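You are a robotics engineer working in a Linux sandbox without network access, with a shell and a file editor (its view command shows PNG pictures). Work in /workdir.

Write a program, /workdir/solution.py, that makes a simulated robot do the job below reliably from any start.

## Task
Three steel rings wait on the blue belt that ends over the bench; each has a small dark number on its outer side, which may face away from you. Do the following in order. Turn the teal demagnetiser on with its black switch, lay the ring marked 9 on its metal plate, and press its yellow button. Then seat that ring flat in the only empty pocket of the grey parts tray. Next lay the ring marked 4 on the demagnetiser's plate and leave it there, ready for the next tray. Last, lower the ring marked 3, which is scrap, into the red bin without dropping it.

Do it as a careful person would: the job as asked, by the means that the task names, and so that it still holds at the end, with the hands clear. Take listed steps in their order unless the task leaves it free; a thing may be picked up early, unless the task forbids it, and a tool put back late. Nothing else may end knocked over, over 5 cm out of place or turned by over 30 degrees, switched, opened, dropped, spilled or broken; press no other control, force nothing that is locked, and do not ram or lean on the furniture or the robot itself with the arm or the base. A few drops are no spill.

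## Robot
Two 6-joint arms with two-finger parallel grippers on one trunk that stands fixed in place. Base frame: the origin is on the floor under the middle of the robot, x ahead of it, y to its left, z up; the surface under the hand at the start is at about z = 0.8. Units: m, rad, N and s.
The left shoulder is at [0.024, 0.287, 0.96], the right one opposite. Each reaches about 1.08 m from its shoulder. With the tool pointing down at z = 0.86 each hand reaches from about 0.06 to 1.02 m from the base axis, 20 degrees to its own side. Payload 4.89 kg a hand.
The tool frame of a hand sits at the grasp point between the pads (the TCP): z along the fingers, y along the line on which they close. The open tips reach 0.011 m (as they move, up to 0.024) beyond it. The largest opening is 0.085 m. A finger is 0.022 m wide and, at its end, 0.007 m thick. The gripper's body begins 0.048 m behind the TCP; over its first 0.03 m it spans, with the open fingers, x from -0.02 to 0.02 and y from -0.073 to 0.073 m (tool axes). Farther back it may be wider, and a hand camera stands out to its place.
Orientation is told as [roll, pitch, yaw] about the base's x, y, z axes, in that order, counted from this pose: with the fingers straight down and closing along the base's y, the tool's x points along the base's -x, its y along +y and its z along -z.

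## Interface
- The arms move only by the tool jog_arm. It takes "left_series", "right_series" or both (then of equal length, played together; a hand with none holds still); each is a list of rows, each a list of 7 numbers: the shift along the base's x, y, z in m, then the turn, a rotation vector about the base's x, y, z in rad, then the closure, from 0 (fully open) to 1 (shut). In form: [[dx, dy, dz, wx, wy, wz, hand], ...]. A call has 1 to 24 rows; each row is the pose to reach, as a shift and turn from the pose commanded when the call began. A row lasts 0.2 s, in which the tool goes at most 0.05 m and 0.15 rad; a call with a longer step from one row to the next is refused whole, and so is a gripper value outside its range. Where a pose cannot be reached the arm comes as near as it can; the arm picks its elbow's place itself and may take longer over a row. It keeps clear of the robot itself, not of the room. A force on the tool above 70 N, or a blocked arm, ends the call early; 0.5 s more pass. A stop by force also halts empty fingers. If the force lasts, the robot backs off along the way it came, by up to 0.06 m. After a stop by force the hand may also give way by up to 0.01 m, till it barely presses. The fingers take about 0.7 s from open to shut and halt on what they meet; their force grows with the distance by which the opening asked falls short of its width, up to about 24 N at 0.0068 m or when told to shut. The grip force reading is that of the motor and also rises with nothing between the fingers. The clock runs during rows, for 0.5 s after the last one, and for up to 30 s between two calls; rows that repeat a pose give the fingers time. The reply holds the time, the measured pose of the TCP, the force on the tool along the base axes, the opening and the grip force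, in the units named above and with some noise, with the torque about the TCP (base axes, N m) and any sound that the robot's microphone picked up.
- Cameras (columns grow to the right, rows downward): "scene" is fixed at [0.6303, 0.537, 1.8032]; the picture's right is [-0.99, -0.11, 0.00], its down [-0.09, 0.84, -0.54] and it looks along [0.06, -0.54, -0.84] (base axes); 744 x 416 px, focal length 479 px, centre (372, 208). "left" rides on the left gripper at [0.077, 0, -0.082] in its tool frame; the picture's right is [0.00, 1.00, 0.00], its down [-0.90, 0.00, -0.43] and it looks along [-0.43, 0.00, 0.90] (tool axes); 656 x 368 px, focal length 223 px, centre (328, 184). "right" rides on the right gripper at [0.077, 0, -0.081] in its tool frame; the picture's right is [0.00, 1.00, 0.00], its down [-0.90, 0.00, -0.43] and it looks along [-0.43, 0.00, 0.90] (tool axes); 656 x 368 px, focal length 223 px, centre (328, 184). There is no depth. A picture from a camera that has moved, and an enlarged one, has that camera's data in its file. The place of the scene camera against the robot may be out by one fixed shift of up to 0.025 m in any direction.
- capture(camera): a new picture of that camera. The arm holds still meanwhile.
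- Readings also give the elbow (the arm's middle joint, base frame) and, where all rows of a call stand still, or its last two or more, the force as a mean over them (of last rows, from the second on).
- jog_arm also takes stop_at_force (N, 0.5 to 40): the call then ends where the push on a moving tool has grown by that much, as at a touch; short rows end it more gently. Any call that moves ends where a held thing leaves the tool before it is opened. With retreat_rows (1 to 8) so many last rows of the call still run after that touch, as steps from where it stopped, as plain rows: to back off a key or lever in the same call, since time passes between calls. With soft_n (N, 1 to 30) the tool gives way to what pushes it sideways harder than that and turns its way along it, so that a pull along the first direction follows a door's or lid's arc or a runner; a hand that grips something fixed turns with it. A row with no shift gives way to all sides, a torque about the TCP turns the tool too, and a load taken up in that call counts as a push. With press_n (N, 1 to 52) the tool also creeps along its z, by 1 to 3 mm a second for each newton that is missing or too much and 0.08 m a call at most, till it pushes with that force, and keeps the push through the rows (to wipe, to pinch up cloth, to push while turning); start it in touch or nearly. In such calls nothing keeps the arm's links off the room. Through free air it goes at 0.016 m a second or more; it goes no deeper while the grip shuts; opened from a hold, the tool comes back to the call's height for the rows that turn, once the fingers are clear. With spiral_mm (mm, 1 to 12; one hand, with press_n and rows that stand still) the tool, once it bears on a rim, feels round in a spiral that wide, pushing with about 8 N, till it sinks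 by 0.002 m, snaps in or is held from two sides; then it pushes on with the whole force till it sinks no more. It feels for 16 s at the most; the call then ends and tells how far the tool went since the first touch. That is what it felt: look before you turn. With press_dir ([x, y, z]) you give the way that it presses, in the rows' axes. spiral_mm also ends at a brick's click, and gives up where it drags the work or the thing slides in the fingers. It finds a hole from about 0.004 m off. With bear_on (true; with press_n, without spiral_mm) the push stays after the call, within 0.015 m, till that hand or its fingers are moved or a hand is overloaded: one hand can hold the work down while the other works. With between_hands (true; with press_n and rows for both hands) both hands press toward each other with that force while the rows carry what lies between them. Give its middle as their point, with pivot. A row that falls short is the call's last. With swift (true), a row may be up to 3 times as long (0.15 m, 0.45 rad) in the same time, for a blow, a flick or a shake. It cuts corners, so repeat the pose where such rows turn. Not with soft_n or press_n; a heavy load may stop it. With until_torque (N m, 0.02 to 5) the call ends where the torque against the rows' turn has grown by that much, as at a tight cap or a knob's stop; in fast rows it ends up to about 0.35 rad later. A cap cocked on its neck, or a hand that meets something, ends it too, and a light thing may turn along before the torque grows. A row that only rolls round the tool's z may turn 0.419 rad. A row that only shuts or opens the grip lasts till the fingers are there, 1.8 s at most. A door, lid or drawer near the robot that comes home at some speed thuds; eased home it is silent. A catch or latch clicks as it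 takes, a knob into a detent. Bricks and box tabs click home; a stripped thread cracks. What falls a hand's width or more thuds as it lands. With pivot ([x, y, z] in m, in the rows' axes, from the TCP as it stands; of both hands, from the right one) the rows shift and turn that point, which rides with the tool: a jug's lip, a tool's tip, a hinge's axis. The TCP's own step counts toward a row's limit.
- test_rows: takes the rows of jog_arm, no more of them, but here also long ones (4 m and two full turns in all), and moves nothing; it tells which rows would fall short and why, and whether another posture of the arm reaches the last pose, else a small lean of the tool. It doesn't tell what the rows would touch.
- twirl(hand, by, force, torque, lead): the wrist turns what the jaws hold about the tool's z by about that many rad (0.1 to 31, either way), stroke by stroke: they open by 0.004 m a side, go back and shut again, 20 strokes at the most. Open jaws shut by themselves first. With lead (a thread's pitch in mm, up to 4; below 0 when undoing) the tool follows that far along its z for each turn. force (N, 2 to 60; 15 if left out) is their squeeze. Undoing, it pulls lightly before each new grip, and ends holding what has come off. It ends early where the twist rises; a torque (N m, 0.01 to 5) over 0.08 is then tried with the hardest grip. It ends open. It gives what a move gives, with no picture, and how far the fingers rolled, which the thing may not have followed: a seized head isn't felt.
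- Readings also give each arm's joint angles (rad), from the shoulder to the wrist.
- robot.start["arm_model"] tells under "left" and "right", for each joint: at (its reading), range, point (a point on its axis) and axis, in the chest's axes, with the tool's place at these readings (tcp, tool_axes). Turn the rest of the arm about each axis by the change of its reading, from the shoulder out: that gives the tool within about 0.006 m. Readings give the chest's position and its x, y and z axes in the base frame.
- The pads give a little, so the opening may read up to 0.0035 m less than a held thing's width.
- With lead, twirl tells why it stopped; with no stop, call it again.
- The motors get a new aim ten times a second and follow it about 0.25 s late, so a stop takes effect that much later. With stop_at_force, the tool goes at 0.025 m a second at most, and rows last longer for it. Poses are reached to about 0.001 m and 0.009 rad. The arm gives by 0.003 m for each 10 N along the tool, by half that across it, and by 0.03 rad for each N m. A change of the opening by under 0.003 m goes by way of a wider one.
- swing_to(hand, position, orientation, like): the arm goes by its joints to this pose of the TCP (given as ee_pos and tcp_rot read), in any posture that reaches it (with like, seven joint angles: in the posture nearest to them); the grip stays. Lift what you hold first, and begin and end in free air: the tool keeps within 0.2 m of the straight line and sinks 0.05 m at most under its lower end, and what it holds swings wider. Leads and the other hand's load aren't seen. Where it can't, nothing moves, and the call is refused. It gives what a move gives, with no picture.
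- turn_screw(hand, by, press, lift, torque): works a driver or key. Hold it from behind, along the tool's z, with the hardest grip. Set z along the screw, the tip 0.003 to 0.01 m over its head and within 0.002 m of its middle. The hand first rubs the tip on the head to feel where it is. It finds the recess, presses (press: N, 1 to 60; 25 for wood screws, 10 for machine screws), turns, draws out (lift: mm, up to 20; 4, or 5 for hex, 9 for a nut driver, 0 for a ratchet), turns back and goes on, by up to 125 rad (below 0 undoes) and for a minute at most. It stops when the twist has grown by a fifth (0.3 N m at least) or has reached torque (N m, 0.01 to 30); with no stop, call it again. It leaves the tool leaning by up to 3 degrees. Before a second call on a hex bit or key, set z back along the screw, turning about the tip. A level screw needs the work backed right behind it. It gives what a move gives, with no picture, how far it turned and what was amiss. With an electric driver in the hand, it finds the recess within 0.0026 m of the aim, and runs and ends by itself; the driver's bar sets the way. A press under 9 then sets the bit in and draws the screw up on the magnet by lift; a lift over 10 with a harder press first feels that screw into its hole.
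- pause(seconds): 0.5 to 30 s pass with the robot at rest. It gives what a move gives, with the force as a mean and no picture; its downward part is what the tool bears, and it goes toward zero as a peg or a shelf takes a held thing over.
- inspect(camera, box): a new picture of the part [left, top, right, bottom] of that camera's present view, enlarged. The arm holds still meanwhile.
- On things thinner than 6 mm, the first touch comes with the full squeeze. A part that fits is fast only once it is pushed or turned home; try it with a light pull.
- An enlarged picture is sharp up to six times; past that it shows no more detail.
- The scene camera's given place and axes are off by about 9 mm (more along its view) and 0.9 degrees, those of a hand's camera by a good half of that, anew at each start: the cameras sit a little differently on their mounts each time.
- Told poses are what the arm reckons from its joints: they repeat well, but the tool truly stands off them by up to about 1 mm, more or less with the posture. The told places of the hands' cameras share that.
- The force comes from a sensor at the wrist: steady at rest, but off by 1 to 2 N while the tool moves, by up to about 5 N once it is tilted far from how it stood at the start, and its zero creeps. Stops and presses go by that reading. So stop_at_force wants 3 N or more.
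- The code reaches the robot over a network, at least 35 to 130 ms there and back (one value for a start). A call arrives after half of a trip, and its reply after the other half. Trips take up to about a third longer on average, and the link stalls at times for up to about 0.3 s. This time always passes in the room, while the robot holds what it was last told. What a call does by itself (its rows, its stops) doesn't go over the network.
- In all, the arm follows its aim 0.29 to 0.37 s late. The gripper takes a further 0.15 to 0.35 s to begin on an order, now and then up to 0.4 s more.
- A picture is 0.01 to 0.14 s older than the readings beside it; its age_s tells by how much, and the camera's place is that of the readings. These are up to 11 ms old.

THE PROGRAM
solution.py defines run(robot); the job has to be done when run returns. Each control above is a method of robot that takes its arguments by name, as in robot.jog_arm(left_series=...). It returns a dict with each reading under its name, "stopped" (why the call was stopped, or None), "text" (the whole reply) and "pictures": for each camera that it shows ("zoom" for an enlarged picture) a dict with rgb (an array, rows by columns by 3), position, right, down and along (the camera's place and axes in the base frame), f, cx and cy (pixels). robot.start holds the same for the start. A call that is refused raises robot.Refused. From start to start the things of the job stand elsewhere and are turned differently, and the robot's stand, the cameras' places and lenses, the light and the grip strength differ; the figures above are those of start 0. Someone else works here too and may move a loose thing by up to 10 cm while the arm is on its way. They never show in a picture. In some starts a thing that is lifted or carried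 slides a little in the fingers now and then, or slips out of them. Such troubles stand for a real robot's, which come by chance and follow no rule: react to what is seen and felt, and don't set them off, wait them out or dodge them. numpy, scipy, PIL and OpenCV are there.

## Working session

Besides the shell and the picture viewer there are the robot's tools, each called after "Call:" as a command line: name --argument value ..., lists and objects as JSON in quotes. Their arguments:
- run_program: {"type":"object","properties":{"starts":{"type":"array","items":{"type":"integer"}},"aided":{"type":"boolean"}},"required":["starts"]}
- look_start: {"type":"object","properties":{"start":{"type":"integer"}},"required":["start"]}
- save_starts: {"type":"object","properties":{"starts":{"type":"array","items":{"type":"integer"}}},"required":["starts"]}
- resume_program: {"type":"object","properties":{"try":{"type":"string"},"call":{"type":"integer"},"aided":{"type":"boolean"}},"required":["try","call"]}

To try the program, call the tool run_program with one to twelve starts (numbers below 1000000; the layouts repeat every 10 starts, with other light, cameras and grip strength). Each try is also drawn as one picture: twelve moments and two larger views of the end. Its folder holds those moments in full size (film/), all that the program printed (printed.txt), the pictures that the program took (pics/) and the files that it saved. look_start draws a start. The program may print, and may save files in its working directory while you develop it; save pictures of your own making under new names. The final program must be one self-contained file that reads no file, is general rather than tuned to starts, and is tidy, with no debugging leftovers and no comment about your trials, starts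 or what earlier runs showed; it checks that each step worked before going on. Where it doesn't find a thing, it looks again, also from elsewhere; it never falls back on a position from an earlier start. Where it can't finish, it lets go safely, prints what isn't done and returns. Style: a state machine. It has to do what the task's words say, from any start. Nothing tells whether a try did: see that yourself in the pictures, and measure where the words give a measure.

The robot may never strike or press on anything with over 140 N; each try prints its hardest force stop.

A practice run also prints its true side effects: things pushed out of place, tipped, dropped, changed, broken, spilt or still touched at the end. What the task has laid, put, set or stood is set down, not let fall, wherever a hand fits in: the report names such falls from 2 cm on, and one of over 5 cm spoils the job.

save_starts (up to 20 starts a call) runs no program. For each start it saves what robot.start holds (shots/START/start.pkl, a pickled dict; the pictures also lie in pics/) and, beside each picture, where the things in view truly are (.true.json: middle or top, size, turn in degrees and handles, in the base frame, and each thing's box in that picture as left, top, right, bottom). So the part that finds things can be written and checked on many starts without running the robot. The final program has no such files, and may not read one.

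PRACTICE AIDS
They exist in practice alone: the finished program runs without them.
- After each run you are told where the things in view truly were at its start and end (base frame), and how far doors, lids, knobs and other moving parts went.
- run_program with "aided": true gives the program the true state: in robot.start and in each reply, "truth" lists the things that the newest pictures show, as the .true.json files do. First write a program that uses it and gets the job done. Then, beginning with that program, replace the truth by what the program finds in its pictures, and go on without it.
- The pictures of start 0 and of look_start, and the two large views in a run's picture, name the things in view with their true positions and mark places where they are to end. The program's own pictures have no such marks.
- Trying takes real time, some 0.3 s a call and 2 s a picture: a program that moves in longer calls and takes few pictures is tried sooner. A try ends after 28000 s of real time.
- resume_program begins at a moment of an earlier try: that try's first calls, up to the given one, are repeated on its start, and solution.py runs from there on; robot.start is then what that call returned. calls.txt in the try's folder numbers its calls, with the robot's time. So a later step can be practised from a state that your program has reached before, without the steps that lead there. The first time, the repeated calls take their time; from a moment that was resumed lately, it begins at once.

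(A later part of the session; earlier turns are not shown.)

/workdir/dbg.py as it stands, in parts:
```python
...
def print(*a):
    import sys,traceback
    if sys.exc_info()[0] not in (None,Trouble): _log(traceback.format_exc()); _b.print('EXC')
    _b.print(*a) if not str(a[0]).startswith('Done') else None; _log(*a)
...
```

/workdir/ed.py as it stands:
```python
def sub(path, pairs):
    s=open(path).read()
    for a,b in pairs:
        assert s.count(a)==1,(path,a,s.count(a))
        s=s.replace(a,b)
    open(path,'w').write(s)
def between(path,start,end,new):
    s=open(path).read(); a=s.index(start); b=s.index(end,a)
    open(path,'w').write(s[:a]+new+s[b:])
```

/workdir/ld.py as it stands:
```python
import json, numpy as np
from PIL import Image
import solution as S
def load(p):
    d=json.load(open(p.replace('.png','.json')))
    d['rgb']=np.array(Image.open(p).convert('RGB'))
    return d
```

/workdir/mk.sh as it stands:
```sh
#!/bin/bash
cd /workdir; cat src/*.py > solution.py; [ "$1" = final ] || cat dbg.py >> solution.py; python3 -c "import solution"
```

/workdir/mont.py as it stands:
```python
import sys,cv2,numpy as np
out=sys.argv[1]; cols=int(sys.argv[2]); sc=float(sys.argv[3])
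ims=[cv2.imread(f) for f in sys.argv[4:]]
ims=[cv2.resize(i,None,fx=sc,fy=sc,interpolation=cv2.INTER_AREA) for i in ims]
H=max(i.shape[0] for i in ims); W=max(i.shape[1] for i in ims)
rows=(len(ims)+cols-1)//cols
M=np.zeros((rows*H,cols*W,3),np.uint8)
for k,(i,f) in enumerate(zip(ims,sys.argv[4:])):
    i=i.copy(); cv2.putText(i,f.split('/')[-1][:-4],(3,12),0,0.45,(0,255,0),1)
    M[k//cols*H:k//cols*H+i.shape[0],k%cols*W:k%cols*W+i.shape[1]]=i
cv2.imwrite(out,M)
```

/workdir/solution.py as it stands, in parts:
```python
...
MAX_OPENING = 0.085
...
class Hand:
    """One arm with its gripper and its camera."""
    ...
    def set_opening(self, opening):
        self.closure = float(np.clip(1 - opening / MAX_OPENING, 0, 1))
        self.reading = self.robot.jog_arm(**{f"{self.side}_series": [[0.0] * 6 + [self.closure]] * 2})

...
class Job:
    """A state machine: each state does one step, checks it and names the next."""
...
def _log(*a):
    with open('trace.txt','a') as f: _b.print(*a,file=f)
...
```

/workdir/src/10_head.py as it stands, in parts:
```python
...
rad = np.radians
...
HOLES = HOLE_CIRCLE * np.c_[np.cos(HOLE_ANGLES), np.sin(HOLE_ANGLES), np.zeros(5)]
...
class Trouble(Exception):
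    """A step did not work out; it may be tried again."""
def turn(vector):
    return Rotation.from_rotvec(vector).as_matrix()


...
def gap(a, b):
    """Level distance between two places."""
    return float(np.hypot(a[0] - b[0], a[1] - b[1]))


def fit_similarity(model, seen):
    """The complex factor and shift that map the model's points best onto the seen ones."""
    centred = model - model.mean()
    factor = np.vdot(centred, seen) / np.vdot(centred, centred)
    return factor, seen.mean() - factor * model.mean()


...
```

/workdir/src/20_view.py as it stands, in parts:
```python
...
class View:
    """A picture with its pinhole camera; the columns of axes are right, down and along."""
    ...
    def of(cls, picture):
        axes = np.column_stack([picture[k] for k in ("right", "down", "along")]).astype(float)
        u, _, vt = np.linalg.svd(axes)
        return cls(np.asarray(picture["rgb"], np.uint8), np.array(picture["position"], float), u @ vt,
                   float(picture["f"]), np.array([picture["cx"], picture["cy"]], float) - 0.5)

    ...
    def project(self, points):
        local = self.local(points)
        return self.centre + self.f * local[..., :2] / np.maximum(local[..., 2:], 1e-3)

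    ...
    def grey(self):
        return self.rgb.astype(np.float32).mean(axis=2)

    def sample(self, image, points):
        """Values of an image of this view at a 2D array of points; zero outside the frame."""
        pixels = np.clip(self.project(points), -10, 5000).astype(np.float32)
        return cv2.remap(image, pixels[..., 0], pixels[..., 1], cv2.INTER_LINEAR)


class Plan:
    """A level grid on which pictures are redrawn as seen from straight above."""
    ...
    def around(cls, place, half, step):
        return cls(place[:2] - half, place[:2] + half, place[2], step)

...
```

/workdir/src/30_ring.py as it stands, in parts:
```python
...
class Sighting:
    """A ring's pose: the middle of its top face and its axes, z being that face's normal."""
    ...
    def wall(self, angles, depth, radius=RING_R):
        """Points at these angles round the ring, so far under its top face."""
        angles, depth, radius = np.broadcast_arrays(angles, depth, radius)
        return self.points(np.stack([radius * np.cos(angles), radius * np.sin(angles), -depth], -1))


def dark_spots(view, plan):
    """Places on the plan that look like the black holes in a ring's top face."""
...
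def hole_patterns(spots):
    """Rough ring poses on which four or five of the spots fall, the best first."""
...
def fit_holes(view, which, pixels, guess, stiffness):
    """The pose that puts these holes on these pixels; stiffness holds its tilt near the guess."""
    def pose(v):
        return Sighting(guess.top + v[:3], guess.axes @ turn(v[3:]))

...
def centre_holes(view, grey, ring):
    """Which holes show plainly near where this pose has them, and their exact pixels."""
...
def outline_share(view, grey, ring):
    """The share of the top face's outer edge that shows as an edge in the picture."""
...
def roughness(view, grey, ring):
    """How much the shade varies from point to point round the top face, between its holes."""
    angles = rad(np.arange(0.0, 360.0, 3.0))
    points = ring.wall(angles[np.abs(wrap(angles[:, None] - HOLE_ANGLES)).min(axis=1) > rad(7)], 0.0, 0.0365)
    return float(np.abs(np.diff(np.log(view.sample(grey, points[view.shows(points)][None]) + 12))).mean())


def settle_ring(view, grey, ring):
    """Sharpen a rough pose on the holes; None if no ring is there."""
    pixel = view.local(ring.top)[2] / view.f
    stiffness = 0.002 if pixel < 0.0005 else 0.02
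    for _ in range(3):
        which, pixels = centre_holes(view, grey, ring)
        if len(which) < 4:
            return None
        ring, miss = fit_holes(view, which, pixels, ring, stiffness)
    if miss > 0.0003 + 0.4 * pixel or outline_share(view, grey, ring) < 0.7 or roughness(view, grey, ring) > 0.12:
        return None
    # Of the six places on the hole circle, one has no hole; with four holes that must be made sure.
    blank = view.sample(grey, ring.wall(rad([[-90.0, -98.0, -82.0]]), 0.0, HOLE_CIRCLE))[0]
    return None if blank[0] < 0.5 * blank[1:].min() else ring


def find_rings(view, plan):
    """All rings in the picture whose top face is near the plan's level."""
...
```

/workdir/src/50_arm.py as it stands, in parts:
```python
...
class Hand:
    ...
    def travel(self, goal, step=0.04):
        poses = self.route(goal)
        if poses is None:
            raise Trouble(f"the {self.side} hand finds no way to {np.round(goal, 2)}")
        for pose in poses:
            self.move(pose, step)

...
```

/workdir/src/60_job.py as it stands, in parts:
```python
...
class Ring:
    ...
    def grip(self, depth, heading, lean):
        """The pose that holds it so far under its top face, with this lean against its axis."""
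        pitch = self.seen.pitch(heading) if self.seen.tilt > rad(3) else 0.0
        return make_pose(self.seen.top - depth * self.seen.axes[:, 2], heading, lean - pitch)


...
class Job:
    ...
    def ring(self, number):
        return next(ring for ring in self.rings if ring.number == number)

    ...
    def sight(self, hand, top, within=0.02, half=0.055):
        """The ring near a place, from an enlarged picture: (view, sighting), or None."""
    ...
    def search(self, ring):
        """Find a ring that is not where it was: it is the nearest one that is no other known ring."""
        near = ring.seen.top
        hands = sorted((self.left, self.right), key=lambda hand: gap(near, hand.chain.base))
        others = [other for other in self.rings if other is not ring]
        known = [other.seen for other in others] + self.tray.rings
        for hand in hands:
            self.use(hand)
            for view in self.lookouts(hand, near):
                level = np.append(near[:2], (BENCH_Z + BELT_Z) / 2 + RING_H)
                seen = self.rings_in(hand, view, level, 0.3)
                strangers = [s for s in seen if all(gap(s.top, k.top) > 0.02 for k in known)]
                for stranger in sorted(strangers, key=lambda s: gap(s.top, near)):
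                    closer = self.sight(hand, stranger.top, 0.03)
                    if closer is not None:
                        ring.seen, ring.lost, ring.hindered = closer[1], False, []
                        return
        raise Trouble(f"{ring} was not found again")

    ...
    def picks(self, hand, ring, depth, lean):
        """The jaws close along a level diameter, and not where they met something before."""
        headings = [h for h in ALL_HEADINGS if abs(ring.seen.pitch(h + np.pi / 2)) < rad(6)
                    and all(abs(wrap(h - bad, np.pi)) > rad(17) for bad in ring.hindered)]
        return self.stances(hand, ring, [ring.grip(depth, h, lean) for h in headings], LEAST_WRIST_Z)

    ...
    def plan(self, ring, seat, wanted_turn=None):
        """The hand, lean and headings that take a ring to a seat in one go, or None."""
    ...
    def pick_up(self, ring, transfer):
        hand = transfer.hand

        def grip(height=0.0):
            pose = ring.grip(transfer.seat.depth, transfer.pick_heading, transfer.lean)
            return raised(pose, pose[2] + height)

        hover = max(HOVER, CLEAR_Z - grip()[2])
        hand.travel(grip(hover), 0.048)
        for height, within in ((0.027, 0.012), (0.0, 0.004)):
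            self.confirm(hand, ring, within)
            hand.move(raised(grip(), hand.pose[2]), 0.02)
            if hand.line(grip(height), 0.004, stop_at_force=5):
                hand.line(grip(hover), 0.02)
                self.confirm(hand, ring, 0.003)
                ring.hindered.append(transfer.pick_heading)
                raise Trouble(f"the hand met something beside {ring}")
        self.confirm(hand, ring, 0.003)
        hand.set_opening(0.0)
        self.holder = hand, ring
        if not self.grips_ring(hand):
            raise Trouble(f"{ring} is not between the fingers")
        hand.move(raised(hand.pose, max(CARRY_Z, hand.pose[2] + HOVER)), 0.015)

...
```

```bash
cd /workdir && python3 mont.py v/a.png 2 0.9 runs/010_start0/pics/174_zoom.png runs/010_start0/pics/245_zoom.png && cat > an10.py <<'E'
import sys,numpy as np, solution as S
from ld import load
def probe(p,top):
    v=S.View.of(load(p)); g=v.grey(); plan=S.Plan.around(np.array(top),0.065,0.0007)
    sp=S.dark_spots(v,plan); print(p,len(sp))
    for which,places in S.hole_patterns(sp)[:3]:
        model=S.HOLES[which,0]+1j*S.HOLES[which,1]
        tw,mid=S.fit_similarity(model,places[:,0]+1j*places[:,1])
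        r=S.Sighting(np.array([mid.real,mid.imag,plan.z]),S.turn(S.UP*np.angle(tw)))
        r,miss=S.fit_holes(v,which,v.project(places),r,0.004); print(' rough',which,r.top.round(4),round(miss,5))
        for _ in range(3):
            w,px=S.centre_holes(v,g,r)
            if len(w)<4: print('  few',w); break
            r,miss=S.fit_holes(v,w,px,r,0.002)
        else: print('  ',w,r.top.round(4),round(miss,5),'outline',S.outline_share(v,g,r),'rough',S.roughness(v,g,r))
if __name__=='__main__':
    for n in (174,192,210,228,245): probe('runs/010_start0/pics/%d_zoom.png'%n,[0.744,-0.216,0.906])
E
python3 an10.py
```

```text
runs/010_start0/pics/174_zoom.png 14
 rough [0 1 2 3 4] [ 0.7464 -0.2224  0.9137] 0.00033
   [0, 1, 2, 3, 4] [ 0.7466 -0.2227  0.9144] 0.0001 outline 1.0 rough 0.07717198133468628
 rough [0 1 2 3 4] [ 0.7464 -0.2224  0.9137] 0.00033
   [0, 1, 2, 3, 4] [ 0.7466 -0.2227  0.9144] 0.0001 outline 1.0 rough 0.07717198133468628
 rough [0 1 2 3 4] [ 0.7464 -0.2224  0.9137] 0.00033
   [0, 1, 2, 3, 4] [ 0.7466 -0.2227  0.9144] 0.0001 outline 1.0 rough 0.07717198133468628
runs/010_start0/pics/192_zoom.png 10
 rough [0 1 2 3 4] [ 0.7465 -0.2225  0.9136] 0.00033
   [0, 1, 2, 3, 4] [ 0.7466 -0.2227  0.9144] 0.00013 outline 1.0 rough 0.08142741769552231
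 rough [0 1 2 3 4] [ 0.7465 -0.2225  0.9136] 0.00033
   [0, 1, 2, 3, 4] [ 0.7466 -0.2227  0.9144] 0.00013 outline 1.0 rough 0.08142741769552231
 rough [0 1 2 3 4] [ 0.7465 -0.2225  0.9136] 0.00033
   [0, 1, 2, 3, 4] [ 0.7466 -0.2227  0.9144] 0.00013 outline 1.0 rough 0.08142741769552231
runs/010_start0/pics/210_zoom.png 13
 rough [0 1 2 3 4] [ 0.7465 -0.2225  0.9136] 0.00033
   [0, 1, 2, 3, 4] [ 0.7467 -0.2226  0.9143] 0.00011 outline 1.0 rough 0.07818293571472168
 rough [0 1 2 3 4] [ 0.7465 -0.2225  0.9136] 0.00033
   [0, 1, 2, 3, 4] [ 0.7467 -0.2226  0.9143] 0.00011 outline 1.0 rough 0.07818293571472168
 rough [0 1 2 3 4] [ 0.7465 -0.2225  0.9136] 0.00033
   [0, 1, 2, 3, 4] [ 0.7467 -0.2226  0.9143] 0.00011 outline 1.0 rough 0.07818293571472168
runs/010_start0/pics/228_zoom.png 14
 rough [0 1 2 3 4] [ 0.7465 -0.2224  0.9137] 0.00033
   [0, 1, 2, 3, 4] [ 0.7466 -0.2225  0.9143] 0.0001 outline 1.0 rough 0.0744876116514206
 rough [0 1 2 3 4] [ 0.7465 -0.2224  0.9137] 0.00033
   [0, 1, 2, 3, 4] [ 0.7466 -0.2225  0.9143] 0.0001 outline 1.0 rough 0.0744876116514206
 rough [0 1 2 3 4] [ 0.7465 -0.2224  0.9137] 0.00033
   [0, 1, 2, 3, 4] [ 0.7466 -0.2225  0.9143] 0.0001 outline 1.0 rough 0.0744876116514206
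runs/010_start0/pics/245_zoom.png 15
 rough [0 1 2 3 4] [ 0.7465 -0.2225  0.9137] 0.00033
   [0, 1, 2, 3, 4] [ 0.7466 -0.2226  0.9144] 0.00011 outline 1.0 rough 0.07448890060186386
 rough [0 1 2 3 4] [ 0.7465 -0.2225  0.9137] 0.00033
   [0, 1, 2, 3, 4] [ 0.7466 -0.2226  0.9144] 0.00011 outline 1.0 rough 0.07448890060186386
 rough [0 1 2 3 4] [ 0.7465 -0.2225  0.9137] 0.00033
   [0, 1, 2, 3, 4] [ 0.7466 -0.2226  0.9144] 0.00011 outline 1.0 rough 0.07448890060186386
```

View /workdir/v/a.png

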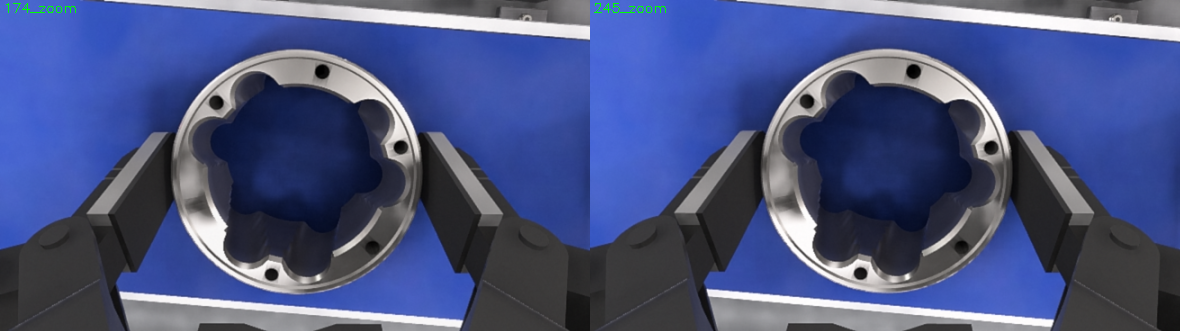

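```bash
cd /workdir && cat >> an10.py <<'E'
    for n in (174,192,210,228,245):
        v=S.View.of(load('runs/010_start0/pics/%d_zoom.png'%n)); g=v.grey()
        r=S.Sighting(np.array([0.7466,-0.2227,0.9144]),S.turn(S.UP*np.radians(111)))
        for _ in range(3):
            w,px=S.centre_holes(v,g,r); r,miss=S.fit_holes(v,w,px,r,0.002)
        print(n,w,v.sample(g, r.wall(S.rad([[-90.0, -98.0, -82.0]]), 0.0, S.HOLE_CIRCLE))[0], [x.top.round(4) for x in S.find_rings(v,S.Plan.around(r.top,0.065,0.0007))])
E
python3 an10.py | tail -5; grep calibrate runs/010_start0/trace.txt
```

```text
174 [0, 1, 2, 3, 4] [ 71.208336 155.6875   188.17577 ] []
192 [0, 1, 2, 3, 4] [ 72.595375 145.8151   192.12695 ] []
210 [0, 1, 2, 3, 4] [ 78.18489 159.61133 191.95248] []
228 [0, 1, 2, 3, 4] [ 78.865234 160.71582  197.42969 ] []
245 [0, 1, 2, 3, 4] [ 85.05957 152.6784  221.38281] [array([ 0.7466, -0.2226,  0.9144])]
   . calibrate [2.1 5.6 8.8] [-0.11 -0.24 -0.09] 
   . calibrate [-4.8 -1.8 -3.2] [0.27 0.12 0.18] 
```

```bash
cd /workdir && python3 - <<'E'
from ed import *
sub('src/30_ring.py',[("return None if blank[0] < 0.5 * blank[1:].min() else ring","return None if len(which) == 4 and blank[0] < 0.5 * blank[1:].min() else ring")])
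sub('src/60_job.py',[
("""                        ring.seen, ring.lost, ring.hindered = closer[1], False, []
                        return
""","""                        if gap(closer[1].top, near) > 0.005:
                            ring.hindered = []
                        ring.seen, ring.lost = closer[1], False
                        return
"""),
("""        hand.travel(grip(hover), 0.048)
        for height""","""        ring.hindered.append(transfer.pick_heading)
        hand.travel(grip(hover), 0.048)
        for height"""),
("""                ring.hindered.append(transfer.pick_heading)
                raise Trouble(f"the hand met""","""                raise Trouble(f"the hand met"""),
("""The jaws close along a level diameter, and not where they met something before.""","""The jaws close along a level diameter, and not along one that was tried in vain."""),
])
E
./mk.sh; python3 an10.py | tail -5
python3 - <<'E'
import json,glob
for s in range(10):
    f=sorted(glob.glob(f'/workdir/shots/{s}/**/*scene*.true.json',recursive=True))
    if not f: print(s,'none'); continue
    d=json.load(open(f[0]))
    if s==0: print(json.dumps(d)[:1500])
E
```

```text
174 [0, 1, 2, 3, 4] [ 71.208336 155.6875   188.17577 ] [array([ 0.7466, -0.2227,  0.9144])]
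192 [0, 1, 2, 3, 4] [ 72.595375 145.8151   192.12695 ] [array([ 0.7466, -0.2227,  0.9144])]
210 [0, 1, 2, 3, 4] [ 78.18489 159.61133 191.95248] [array([ 0.7467, -0.2226,  0.9143])]
228 [0, 1, 2, 3, 4] [ 78.865234 160.71582  197.42969 ] [array([ 0.7466, -0.2225,  0.9143])]
245 [0, 1, 2, 3, 4] [ 85.05957 152.6784  221.38281] [array([ 0.7466, -0.2226,  0.9144])]
{"time_s": 0.0, "things": [{"name": "demagnetiser switch", "centre": [0.822, 0.33, 0.862], "handles": [[0.822, 0.33, 0.868]], "moves": "turns", "axis": [0.0, 0.0, -1.0], "pivot": [0.822, 0.33, 0.847], "now": 0.0, "shut_open": [0.0, 60.0], "box": [276, 381, 295, 396]}, {"name": "steel ring", "centre": [1.081, -0.205, 0.893], "size": [0.08, 0.08, 0.026], "yaw": 83.0, "tilt": 0, "foot_top_z": [0.88, 0.906], "box": [206, 139, 241, 170]}, {"name": "demagnetiser plate", "top": [0.82, 0.2, 0.85], "size": [0.122, 0.13], "yaw": -90.0}, {"name": "demagnetiser pulse button", "centre": [0.768, 0.318, 0.856], "handles": [[0.768, 0.318, 0.861]], "moves": "slides", "axis": [0.0, 0.0, -1.0], "now": -0.0, "shut_open": [0.0, 0.004], "box": [309, 378, 320, 391]}, {"name": "third tray pocket", "top": [0.559, 0.157, 0.805], "size": [0.088, 0.088], "yaw": -90.0}, {"name": "steel ring", "centre": [0.745, -0.216, 0.893], "size": [0.08, 0.08, 0.026], "yaw": 111.0, "tilt": 0, "foot_top_z": [0.88, 0.906], "box": [340, 146, 373, 177]}, {"name": "steel ring", "centre": [0.581, -0.218, 0.893], "size": [0.08, 0.08, 0.026], "yaw": 106.0, "tilt": 0, "foot_top_z": [0.88, 0.906], "box": [406, 150, 439, 182]}, {"name": "reject bin", "top": [0.323, -0.296, 0.804], "size": [0.136, 0.221], "yaw": -154.0}, {"name": "reject bin", "centre": [0.323, -0.296, 0.862], "size": [0.15, 0.235, 0.125], "yaw": -154.0, "tilt": 0, "foot_top_z": [0.8, 0.925], "handles":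 [[0.273, -0.193, 0.865]], "box": [473, 102, 554, 201]}, {"na
```

View /workdir/runs/010_start26/film.png

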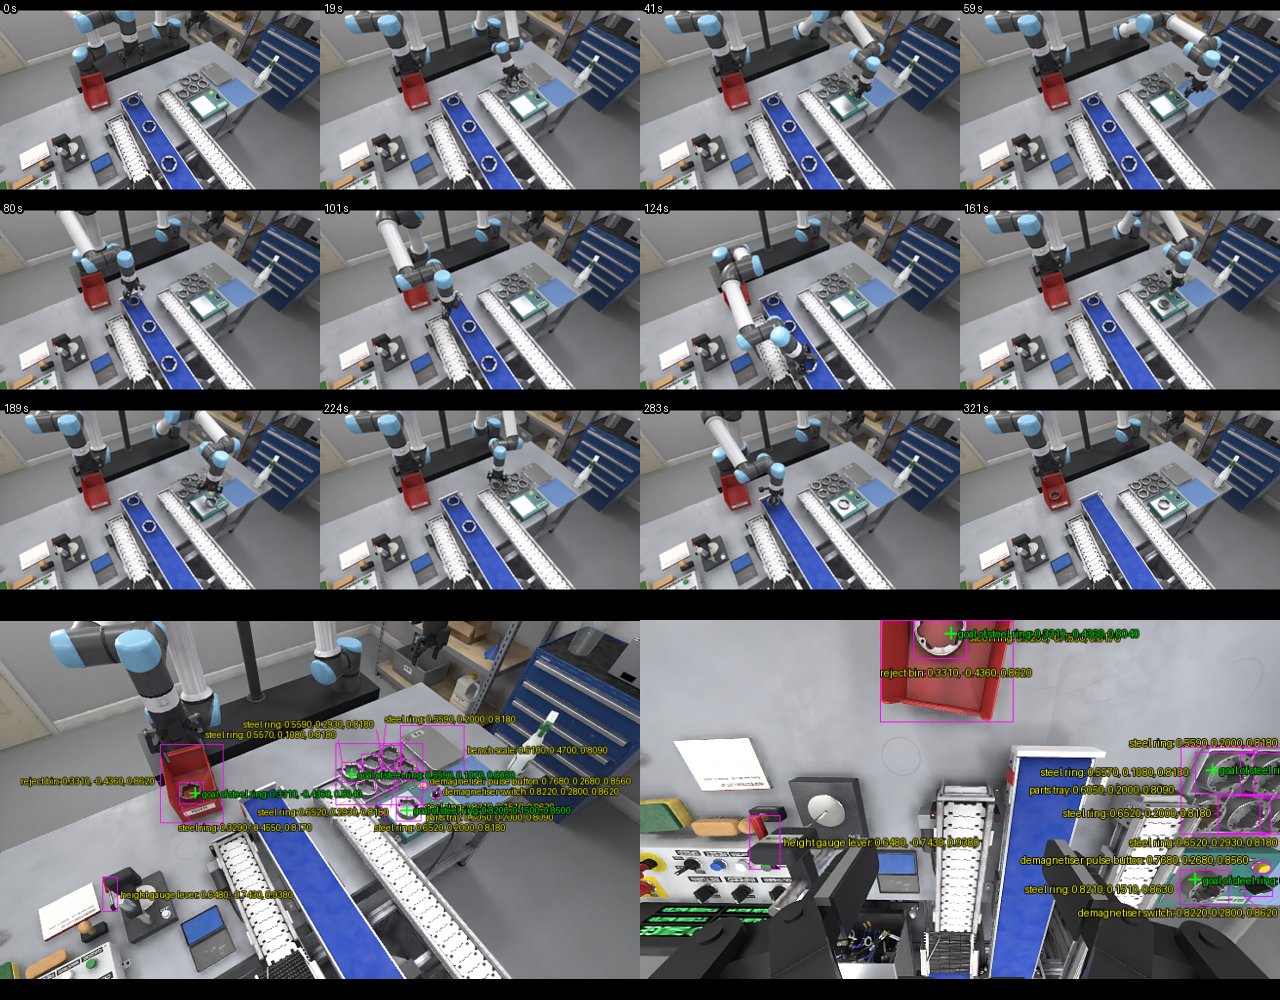

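```bash
cd /workdir && python3 - <<'E'
import json,glob
for s in range(20):
    rings={}
    for f in glob.glob(f'/workdir/shots/{s}/**/*.true.json',recursive=True):
        for t in json.load(open(f))['things']:
            if t['name']=='steel ring' and t['centre'][2]>0.87: rings[tuple(t['centre'][:2])]=1
            if t['name']=='reject bin' and 'centre' in t: b=(t['centre'][:2],t['yaw'])
            if t['name']=='demagnetiser plate': p=t['top'][:2]
            if 'pocket' in t['name']: k=t['top'][:2]
    print(s,sorted(rings),b,p,k)
E
for d in runs/010_start*; do echo $d $(grep -h "\. plan" $d/trace.txt | sed 's/cpu.*//; s/   \. plan//' | tr '\n' ';'); done
```

```text
0 [(0.581, -0.218), (0.745, -0.216), (1.081, -0.205)] ([0.323, -0.296], -154.0) [0.82, 0.2] [0.559, 0.157]
1 [(0.649, -0.325), (0.752, -0.339), (0.872, -0.29)] ([0.333, -0.416], -158.0) [0.82, 0.1] [0.559, 0.057]
2 [(0.504, -0.257), (0.679, -0.269), (1.107, -0.283)] ([0.333, -0.416], -158.0) [0.77, 0.15] [0.509, 0.107]
3 [(0.57, -0.285), (0.73, -0.294), (0.862, -0.298)] ([0.331, -0.288], 165.0) [0.82, 0.1] [0.559, 0.057]
4 [(0.561, -0.291), (0.78, -0.314), (1.05, -0.312)] ([0.336, -0.42], -134.0) [0.82, 0.1] [0.559, 0.057]
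5 [(0.617, -0.308), (0.81, -0.289), (0.973, -0.292)] ([0.378, -0.469], 46.0) [0.87, 0.1] [0.609, 0.057]
6 [(0.576, -0.253), (0.793, -0.256), (1.032, -0.273)] ([0.378, -0.469], 46.0) [0.82, 0.15] [0.559, 0.107]
7 [(0.569, -0.331), (0.693, -0.319), (0.896, -0.308)] ([0.329, -0.126], 65.0) [0.82, 0.1] [0.559, 0.057]
8 [(0.607, -0.31), (0.723, -0.3), (0.957, -0.334)] ([0.35, -0.224], -52.0) [0.82, 0.1] [0.559, 0.057]
9 [(0.657, -0.26), (0.745, -0.26), (0.882, -0.241)] ([0.438, -0.181], -19.0) [0.87, 0.15] [0.609, 0.107]
10 [(0.581, -0.218), (0.745, -0.216), (1.081, -0.205)] ([0.323, -0.296], -154.0) [0.82, 0.2] [0.559, 0.157]
11 [(0.649, -0.325), (0.752, -0.339), (0.872, -0.29)] ([0.333, -0.416], -158.0) [0.82, 0.1] [0.559, 0.057]
12 [(0.504, -0.257), (0.679, -0.269), (1.107, -0.283)] ([0.314, -0.358], 170.0) [0.77, 0.15] [0.509, 0.107]
13 [(0.57, -0.285), (0.73, -0.294), (0.862, -0.298)] ([0.331, -0.288], 165.0) [0.82, 0.1] [0.559, 0.057]
14 [(0.561, -0.291), (0.78, -0.314), (1.05, -0.312)] ([0.336, -0.42], -134.0) [0.82, 0.1] [0.559, 0.057]
15 [(0.617, -0.308), (0.81, -0.289), (0.973, -0.292)] ([0.336, -0.42], -134.0) [0.87, 0.1] [0.609, 0.057]
16 [(0.576, -0.253), (0.793, -0.256), (1.032, -0.273)] ([0.336, -0.42], -134.0) [0.82, 0.15] [0.559, 0.107]
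17 [(0.569, -0.331), (0.693, -0.319), (0.896, -0.308)] ([0.329, -0.126], 65.0) [0.82, 0.1] [0.559, 0.057]
18 [(0.607, -0.31), (0.723, -0.3), (0.957, -0.334)] ([0.35, -0.224], -52.0) [0.82, 0.1] [0.559, 0.057]
19 [(0.657, -0.26), (0.745, -0.26), (0.882, -0.241)] ([0.438, -0.181], -19.0) [0.87, 0.15] [0.609, 0.107]
runs/010_start0 the plate right pick 20 lean 45 drop 70 ; the pocket left pick 135 lean 0 drop 135 ; the plate left pick 275 lean 20 drop 275 ; the plate left pick 275 lean 20 drop 275 ; the plate left pick 275 lean 20 drop 275 ; the plate left pick 275 lean 20 drop 275 ; the plate left pick 275 lean 20 drop 275 ; the bin right pick 205 lean 13 drop 206 ;
runs/010_start15 the plate right pick 40 lean 20 drop 40 ; the pocket left pick 135 lean 0 drop 135 ; the plate right pick 40 lean 20 drop 40 ; the bin right pick 220 lean 13 drop 226 ;
runs/010_start20 the plate right pick 20 lean 45 drop 70 ; the pocket left pick 135 lean 0 drop 135 ; the plate left pick 275 lean 20 drop 275 ; the bin left pick 205 lean 13 drop 206 ;
runs/010_start21 the plate right pick 90 lean 20 drop 90 ; the pocket left pick 135 lean 0 drop 135 ; the plate right pick 90 lean 20 drop 90 ; the bin right pick 200 lean 13 drop 203 ;
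runs/010_start22 the plate right pick 20 lean 50 drop 90 ; the pocket left pick 135 lean 0 drop 135 ; the plate right pick 70 lean 10 drop 70 ; the bin right pick 170 lean 13 drop 170 ;
runs/010_start23 the plate right pick 340 lean 20 drop 340 ; the pocket left pick 135 lean 0 drop 135 ; the plate right pick 90 lean 20 drop 90 ; the bin right pick 160 lean 13 drop 165 ;
runs/010_start24 the plate right pick 20 lean 30 drop 40 ; the pocket left pick 135 lean 0 drop 135 ; the plate right pick 85 lean 20 drop 85 ; the plate right pick 85 lean 20 drop 85 ; the bin right pick 150 lean 13 drop 227 ;
runs/010_start25 the plate right pick 70 lean 30 drop 70 ; the pocket left pick 135 lean 0 drop 135 ; the plate right pick 50 lean 30 drop 50 ; the bin right pick 220 lean 13 drop 226 ;
runs/010_start26 the plate right pick 40 lean 30 drop 45 ; the pocket left pick 135 lean 0 drop 135 ; the pocket left pick 135 lean 0 drop 135 ; the plate right pick 60 lean 20 drop 60 ; the bin right pick 240 lean 13 drop 261 ;
runs/010_start27 the plate right pick 90 lean 20 drop 90 ; the pocket left pick 135 lean 0 drop 135 ; the plate right pick 90 lean 20 drop 90 ; the bin right pick 225 lean 13 drop 244 ;
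runs/010_start28 the plate right pick 340 lean 20 drop 340 ; the pocket left pick 135 lean 0 drop 135 ; the plate right pick 85 lean 20 drop 85 ; the bin right pick 130 lean 13 drop 127 ;
runs/010_start29 the plate right pick 55 lean 30 drop 55 ; the pocket left pick 135 lean 0 drop 135 ; the plate right pick 45 lean 30 drop 45 ; the bin right pick 160 lean 13 drop 161 ;
```

```bash
cd /workdir && cat slides.py; sed -n 30,75p runs/010_start22/trace.txt | cut -c1-170
```

```text
import sys,re,glob,numpy as np
for f in sorted(glob.glob(f'runs/{sys.argv[1]}_start*/trace.txt')):
    out=[];cur=[]
    for l in open(f):
        if 'set_opening' in l and '(0.0,)' in l: cur=[]
        m=re.search(r'holding_pose \[(.*)\]',l)
        if m: cur.append([float(x) for x in m[1].replace('|','').split()])
        if 'set_opening' in l and '(0.085,)' in l and len(cur)>1:
            d=np.array(cur[-1])-cur[0]; out.append('%.1f/%.1f'%(1000*np.linalg.norm(d[:3]),d[4])); cur=[]
    print(f[5:-10],*out)
   . sight (0.6785 -0.2680 0.9054 y-87 t0.1) 
   . read_from_here [0.6322 -0.1873 0.9746 | 120 0.2] [([0, 0, 0], 0), ([45, 95, 44], 16), ([0, 0, 0], 0)] 
   . sight (0.5035 -0.2556 0.9056 y-167 t0.1) 
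   . read_from_here [0.5036 -0.1129 0.9754 | 90 -0.3] [([91, 52, 49], 18), ([45, 95, 44], 16), ([0, 0, 0], 0)] 
   . plan the plate right pick 20 lean 50 drop 90 cpu 2.5
   . sight (1.1067 -0.2819 0.9056 y177 t0.6) 
   . jog r t=122 [1.1065 -0.2822 0.9275 | 20 49.9] F[2.6 1.4 1.6] M[-0.15  0.44 -0.07] op 0.0853 {'stop_at_force': 5}   
   . sight (1.1070 -0.2819 0.9054 y177 t0.5) 
   . jog r t=125 [1.1077 -0.2818 0.9008 | 20 50.0] F[2.3 1.7 1.1] M[-0.14  0.35 -0.12] op 0.0853 {'stop_at_force': 5}   
   . sight (1.1069 -0.2820 0.9052 y177 t0.7) 
   . set_opening r t=128 (0.0,) -> 0.0797 grip 32.0 F[3.5 1.3 4.4] 
   . jog r t=130 [1.1072 -0.2823 0.9738 | 20 50.0] F[ 1.8  1.2 -2.6] M[-0.11  0.31 -0.09] op 0.0797    
   . sight (1.1064 -0.2811 0.9782 y177 t1.1) 
   . holding_pose [0.7690 0.1483 0.8716 | 90 49.7] 
   . jog r t=131 [1.1070 -0.2826 0.9755 | 20 50.0] F[ 2.6  1.4 -3. ] M[-0.11  0.36 -0.08] op 0.0797    
   . jog r t=134 [0.9382 -0.0662 0.9752 | 55 49.8] F[ 2.3  0.2 -2.7] M[-0.02  0.33  0.18] op 0.0797    
   . jog r t=138 [0.7689 0.1485 0.9754 | 90 49.9] F[ 1.3 -0.4 -4.2] M[0.14 0.13 0.15] op 0.0797    
   . jog r t=140 [0.7688 0.1479 0.9184 | 90 49.9] F[ 1.  -0.6 -4.1] M[0.16 0.12 0.12] op 0.0797    
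   . sight (0.7686 0.1483 0.9234 y-113 t0.8) 
   . holding_pose [0.7690 0.1477 0.8710 | 90 50.6] 
   . jog r t=142 [0.7687 0.1472 0.8826 | 90 50.6] F[ 0.9 -0.1 -4.2] M[0.13 0.11 0.1 ] op 0.0797    
   . jog r t=145 [0.7693 0.1476 0.8712 | 90 50.4] F[ 0.9 -0.8 -2.2] M[0.03 0.15 0.09] op 0.0797 {'stop_at_force': 5} stopped in row 12 (right hand): touch;  lies on the r
   . set_opening r t=147 (0.085,) -> 0.0853 grip 0.1 F[ 0.6 -0.6 -0.3] 
   . sight (0.7691 0.1484 0.8760 y-113 t0.5) 
Done: lay ring 9 on the plate.
   . sight (0.7695 0.1473 0.8769 y-113 t0.1) 
   . set_opening l t=165 (0.0,) -> 0.0000 grip 25.2 F[-0.2 -0.6 -0.5] 
   . jog l t=167 [0.7176 0.2681 0.8905 | 179 0.0] F[0.1 0.3 0. ] M[-0.04  0.03  0.02] op 0.0000    
   . jog l t=171 [0.7169 0.2680 0.8815 | 179 0.0] F[ 0.1 -0.5  2.1] M[0.05 0.03 0.02] op 0.0000 {'stop_at_force': 12} stopped in row 18 (left hand): touch;  lies on the r
   . jog l t=173 [0.7173 0.2683 0.9143 | 179 -0.3] F[ 0.5 -0.3 -1.1] M[0.07 0.08 0.01] op 0.0000    
   . set_opening l t=175 (0.085,) -> 0.0853 grip 0.0 F[ 1.  -0.4 -1.1] 
   . sight (0.7694 0.1469 0.8766 y-113 t0.1) 
   . figures 0.4
Done: press the yellow button.
   . plan the pocket left pick 135 lean 0 drop 135 
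   . sight (0.7694 0.1473 0.8765 y-113 t0.1) 
   . jog l t=193 [0.7686 0.1467 0.9029 | 135 0.1] F[ 0.3  0.3 -0.6] M[-0.02  0.04  0.02] op 0.0853 {'stop_at_force': 5}   
   . sight (0.7697 0.1473 0.8765 y-113 t0.1) 
   . jog l t=196 [0.7707 0.1473 0.8755 | 135 0.1] F[-0.1 -0.2 -0.3] M[0.05 0.01 0.03] op 0.0853 {'stop_at_force': 5}   
   . sight (0.7697 0.1475 0.8766 y-112 t0.1) 
   . set_opening l t=198 (0.0,) -> 0.0799 grip 31.9 F[-0.7  0.2 -1. ] 
   . jog l t=201 [0.7699 0.1471 0.9747 | 135 0.1] F[-0.1  0.2 -5.1] M[-0.01 -0.02  0.01] op 0.0799    
   . sight (0.7696 0.1480 0.9757 y-112 t0.4) 
   . holding_pose [0.5095 0.1062 0.8300 | 135 0.1] 
   . jog l t=205 [0.5098 0.1066 0.9751 | 135 -0.1] F[ 0.1 -0.2 -4.5] M[0.05 0.03 0.01] op 0.0799    
   . jog l t=207 [0.5098 0.1058 0.9002 | 135 -0.2] F[-0.3  0.3 -4.3] M[-0.02 -0.05  0.04] op 0.0799    
```

```bash
cd /workdir && cat > slides2.py <<'E'
import sys,re,glob,numpy as np
for f in sorted(glob.glob('runs/0*_start*/trace.txt')):
    if f[5:8]<sys.argv[1]: continue
    out=[];pose=None;sight=None;ref=None
    for l in open(f):
        m=re.search(r'jog . t=\S+ \[([^\]]*)\]',l)
        if m: pose=np.array([float(x) for x in m[1].replace('|','').split()])
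        m=re.search(r'sight \((\S+) (\S+) (\S+) y(\S+) t(\S+)\)',l)
        if m: sight=np.array([float(x) for x in m.groups()])
        if 'set_opening' in l and '(0.0,)' in l and sight is not None and pose is not None: ref=sight[2]-pose[2]
        if 'holding_pose' in l and ref is not None: out.append('%.1f/%.0f'%(1000*(sight[2]-pose[2]-ref),sight[4]))
    print(f[5:-10],*out)
E
python3 slides2.py 007
```

```text
008_start2 0.6/2 0.2/2
008_start3 -0.3/0 -0.1/0 -0.9/0 -0.4/0 -0.3/0 -0.7/0 -1.0/1 -0.6/0 -0.1/1 -0.1/1 -0.4/0 -0.5/0 -0.2/0 -0.6/0
008_start4
008_start5 -0.6/1 -0.7/0 0.0/1 -0.4/0 -0.6/1 -0.4/1 -0.3/0 0.0/0
008_start7 -0.3/0 -0.5/0
008_start8 -0.3/0 -0.3/0 -0.6/0 -0.4/0 0.2/0 -0.2/0 0.2/0 -0.1/0
008_start9 0.4/0 1.0/0 -0.2/0 -0.2/0 0.6/2 1.0/1 0.3/1 0.2/1
009_start0 -0.2/1 -0.2/1 -0.5/1
009_start11 -0.1/0 -0.1/0 -0.1/0 0.2/0 -0.3/0 -0.5/0 -0.2/0 -0.1/0
009_start13 -0.2/0 0.0/1 0.1/0 0.3/0 -0.1/1 0.1/1 -0.7/1 -0.7/1
009_start15
009_start18 -0.1/1 -0.1/0 0.2/0 0.4/0 -0.3/0 -0.2/1 -0.1/0 0.3/0
009_start19 0.2/1 0.5/1 0.0/0 0.1/0 -0.2/0 0.1/1 -0.5/1 -0.5/0
009_start2 0.2/0 0.2/1 1.1/1 -0.2/0 -0.5/0 -0.4/0 -0.1/0 -0.2/0 -0.3/0 -0.3/0 -0.1/0 -0.3/1
009_start4 -0.8/3 0.0/0 0.3/0 0.4/0 -0.4/0 -0.4/0 -0.2/0 -0.5/1
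009_start6 0.1/1 0.0/0 -0.3/0 -0.4/0 0.0/0 0.2/0 0.3/1 0.2/1
009_start7 -0.4/0 -0.6/0 0.5/0 0.4/0 -0.6/1 0.1/1 -0.6/0 -0.3/1
010_start0 -0.3/3 0.1/2 -0.1/1 0.2/1 0.5/2 0.2/2 0.0/0 0.3/1
010_start15 -0.0/0 0.2/0 -0.1/0 -0.1/0 0.3/0 0.2/0 0.0/0 -0.6/0
010_start20 0.0/2 -0.4/2 -0.7/0 -0.5/0 -0.1/1 -0.1/1 -0.1/0 0.0/1
010_start21 -0.3/0 0.0/0 -0.2/0 -0.1/0 0.1/0 0.2/0 0.0/0 -0.1/1
010_start22 0.0/1 0.6/1 -0.1/0 0.1/1 -0.7/1 -0.8/0 -0.5/0 -0.7/0
010_start23 -0.1/0 0.1/0 -0.2/0 -0.6/0 -0.2/0 -0.3/0 0.2/0 -0.1/0
010_start24 -0.7/1 -0.5/1 -0.4/1 0.0/0 -0.3/0 -0.4/1 -0.6/0 -0.2/1
010_start25 0.5/1 0.5/1 0.5/1 -0.5/0 0.7/1 1.6/1 0.4/0 0.9/0
010_start26 0.3/1 0.6/1 0.8/0 0.8/1 -0.5/1 -0.5/0 0.0/0 0.3/0
010_start27 -0.7/0 -0.4/0 0.2/0 0.1/0 -0.1/1 -0.4/0 -0.8/0 -1.0/0
010_start28 -0.2/1 -0.3/0 0.0/0 -0.1/0 -0.5/0 -0.2/1 0.0/0 -0.1/1
010_start29 -0.7/1 0.5/1 -0.2/0 -0.1/0 0.2/1 0.5/1 -0.1/0 -0.1/0
```

```bash
cd /workdir && python3 - <<'E'
import pickle
keys={}
for s in range(20):
    d=pickle.load(open(f'shots/{s}/start.pkl','rb'))
    keys[s]=tuple(round(float(x),3) for x in d['pictures']['scene']['position'])+(round(float(d['pictures']['scene']['f']),1),)
print(keys, len(set(keys.values())))
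open('fault_keys.py','w').write('\n_KEYS=%r\n'%{v:k for k,v in keys.items()})
E
cat > fault.py <<'E'

# (carry index, 'lift'|'carry'|'down', share)
_SCEN={0:(0,'lift',0.35),1:(0,'lift',1.0),3:(0,'carry',0.55),4:(1,'lift',1.0),5:(1,'carry',0.5),6:(1,'carry',0.85),
       7:(2,'carry',0.45),8:(2,'carry',0.8),9:(3,'carry',0.5),2:(3,'carry',0.97),
       10:(0,'carry',0.3),11:(2,'carry',0.25),12:(0,'lift',0.6),13:(1,'carry',0.3),14:(1,'carry',0.65),15:(2,'carry',0.6),16:(2,'carry',0.7),17:(3,'carry',0.3),18:(3,'carry',0.7),19:(1,'carry',1.0)}
def _faults():
    st={'carry':-1,'done':False,'job':None,'from':None,'to':None,'scen':None}
    init=Job.__init__
    def __init__(self,robot):
        init(self,robot); st['job']=self
        p=robot.start['pictures']['scene']
        key=tuple(round(float(x),3) for x in p['position'])+(round(float(p['f']),1),)
        st['scen']=_SCEN.get(_KEYS.get(key)); _log('scenario',st['scen'])
    Job.__init__=__init__
    co=Job.carry_out
    def carry_out(self,ring,transfer):
        st['carry']+=1; st['from']=ring.seen.top.copy(); st['to']=transfer.seat.foot.copy(); return co(self,ring,transfer)
    Job.carry_out=carry_out
    jog=Hand.jog
    def fjog(self,poses,**o):
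        sc=st['scen']
        if sc and not st['done'] and st['job'].holder is not None and st['carry']==sc[0]:
            for i,p in enumerate(poses):
                if sc[1]=='lift': share=(p[2]-st['from'][2])/(poses[-1][2]-st['from'][2])
                else: share=1-gap(p,st['to'])/gap(st['from'],st['to'])+(0.08 if sc[2]>0.95 else 0)
                if share>=sc[2]-1e-6:
                    st['done']=True; jog(self,poses[:i+1])
                    _log('DROP at',self.pose.round(3))
                    self.set_opening(MAX_OPENING); self.set_opening(0.0)
                    return 'the held thing left the tool'
        return jog(self,poses,**o)
    Hand.jog=fjog
_faults()
E
./mk.sh; cat fault_keys.py fault.py >> solution.py; python3 -c "import solution"
```

```text
{0: (0.63, 0.537, 1.803, 478.9), 1: (0.909, 0.385, 1.668, 379.9), 2: (0.806, 0.588, 1.724, 482.3), 3: (0.918, 0.34, 1.692, 382.0), 4: (1.007, 0.56, 1.597, 471.2), 5: (0.99, 0.338, 1.731, 408.3), 6: (0.943, -0.815, 1.647, 472.9), 7: (1.234, -0.102, 1.629, 487.7), 8: (1.426, 0.361, 1.9, 571.5), 9: (1.248, 0.144, 1.56, 462.7), 10: (1.055, 0.591, 1.656, 429.8), 11: (0.859, 0.347, 1.72, 408.1), 12: (1.214, -0.568, 1.702, 364.8), 13: (1.135, 0.401, 1.474, 436.1), 14: (1.386, 0.23, 1.544, 540.9), 15: (1.246, -0.028, 1.729, 455.5), 16: (0.922, 0.695, 1.516, 482.6), 17: (1.297, -0.092, 1.552, 474.7), 18: (1.02, 0.613, 1.505, 458.7), 19: (0.882, 0.488, 1.636, 378.2)} 20
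```

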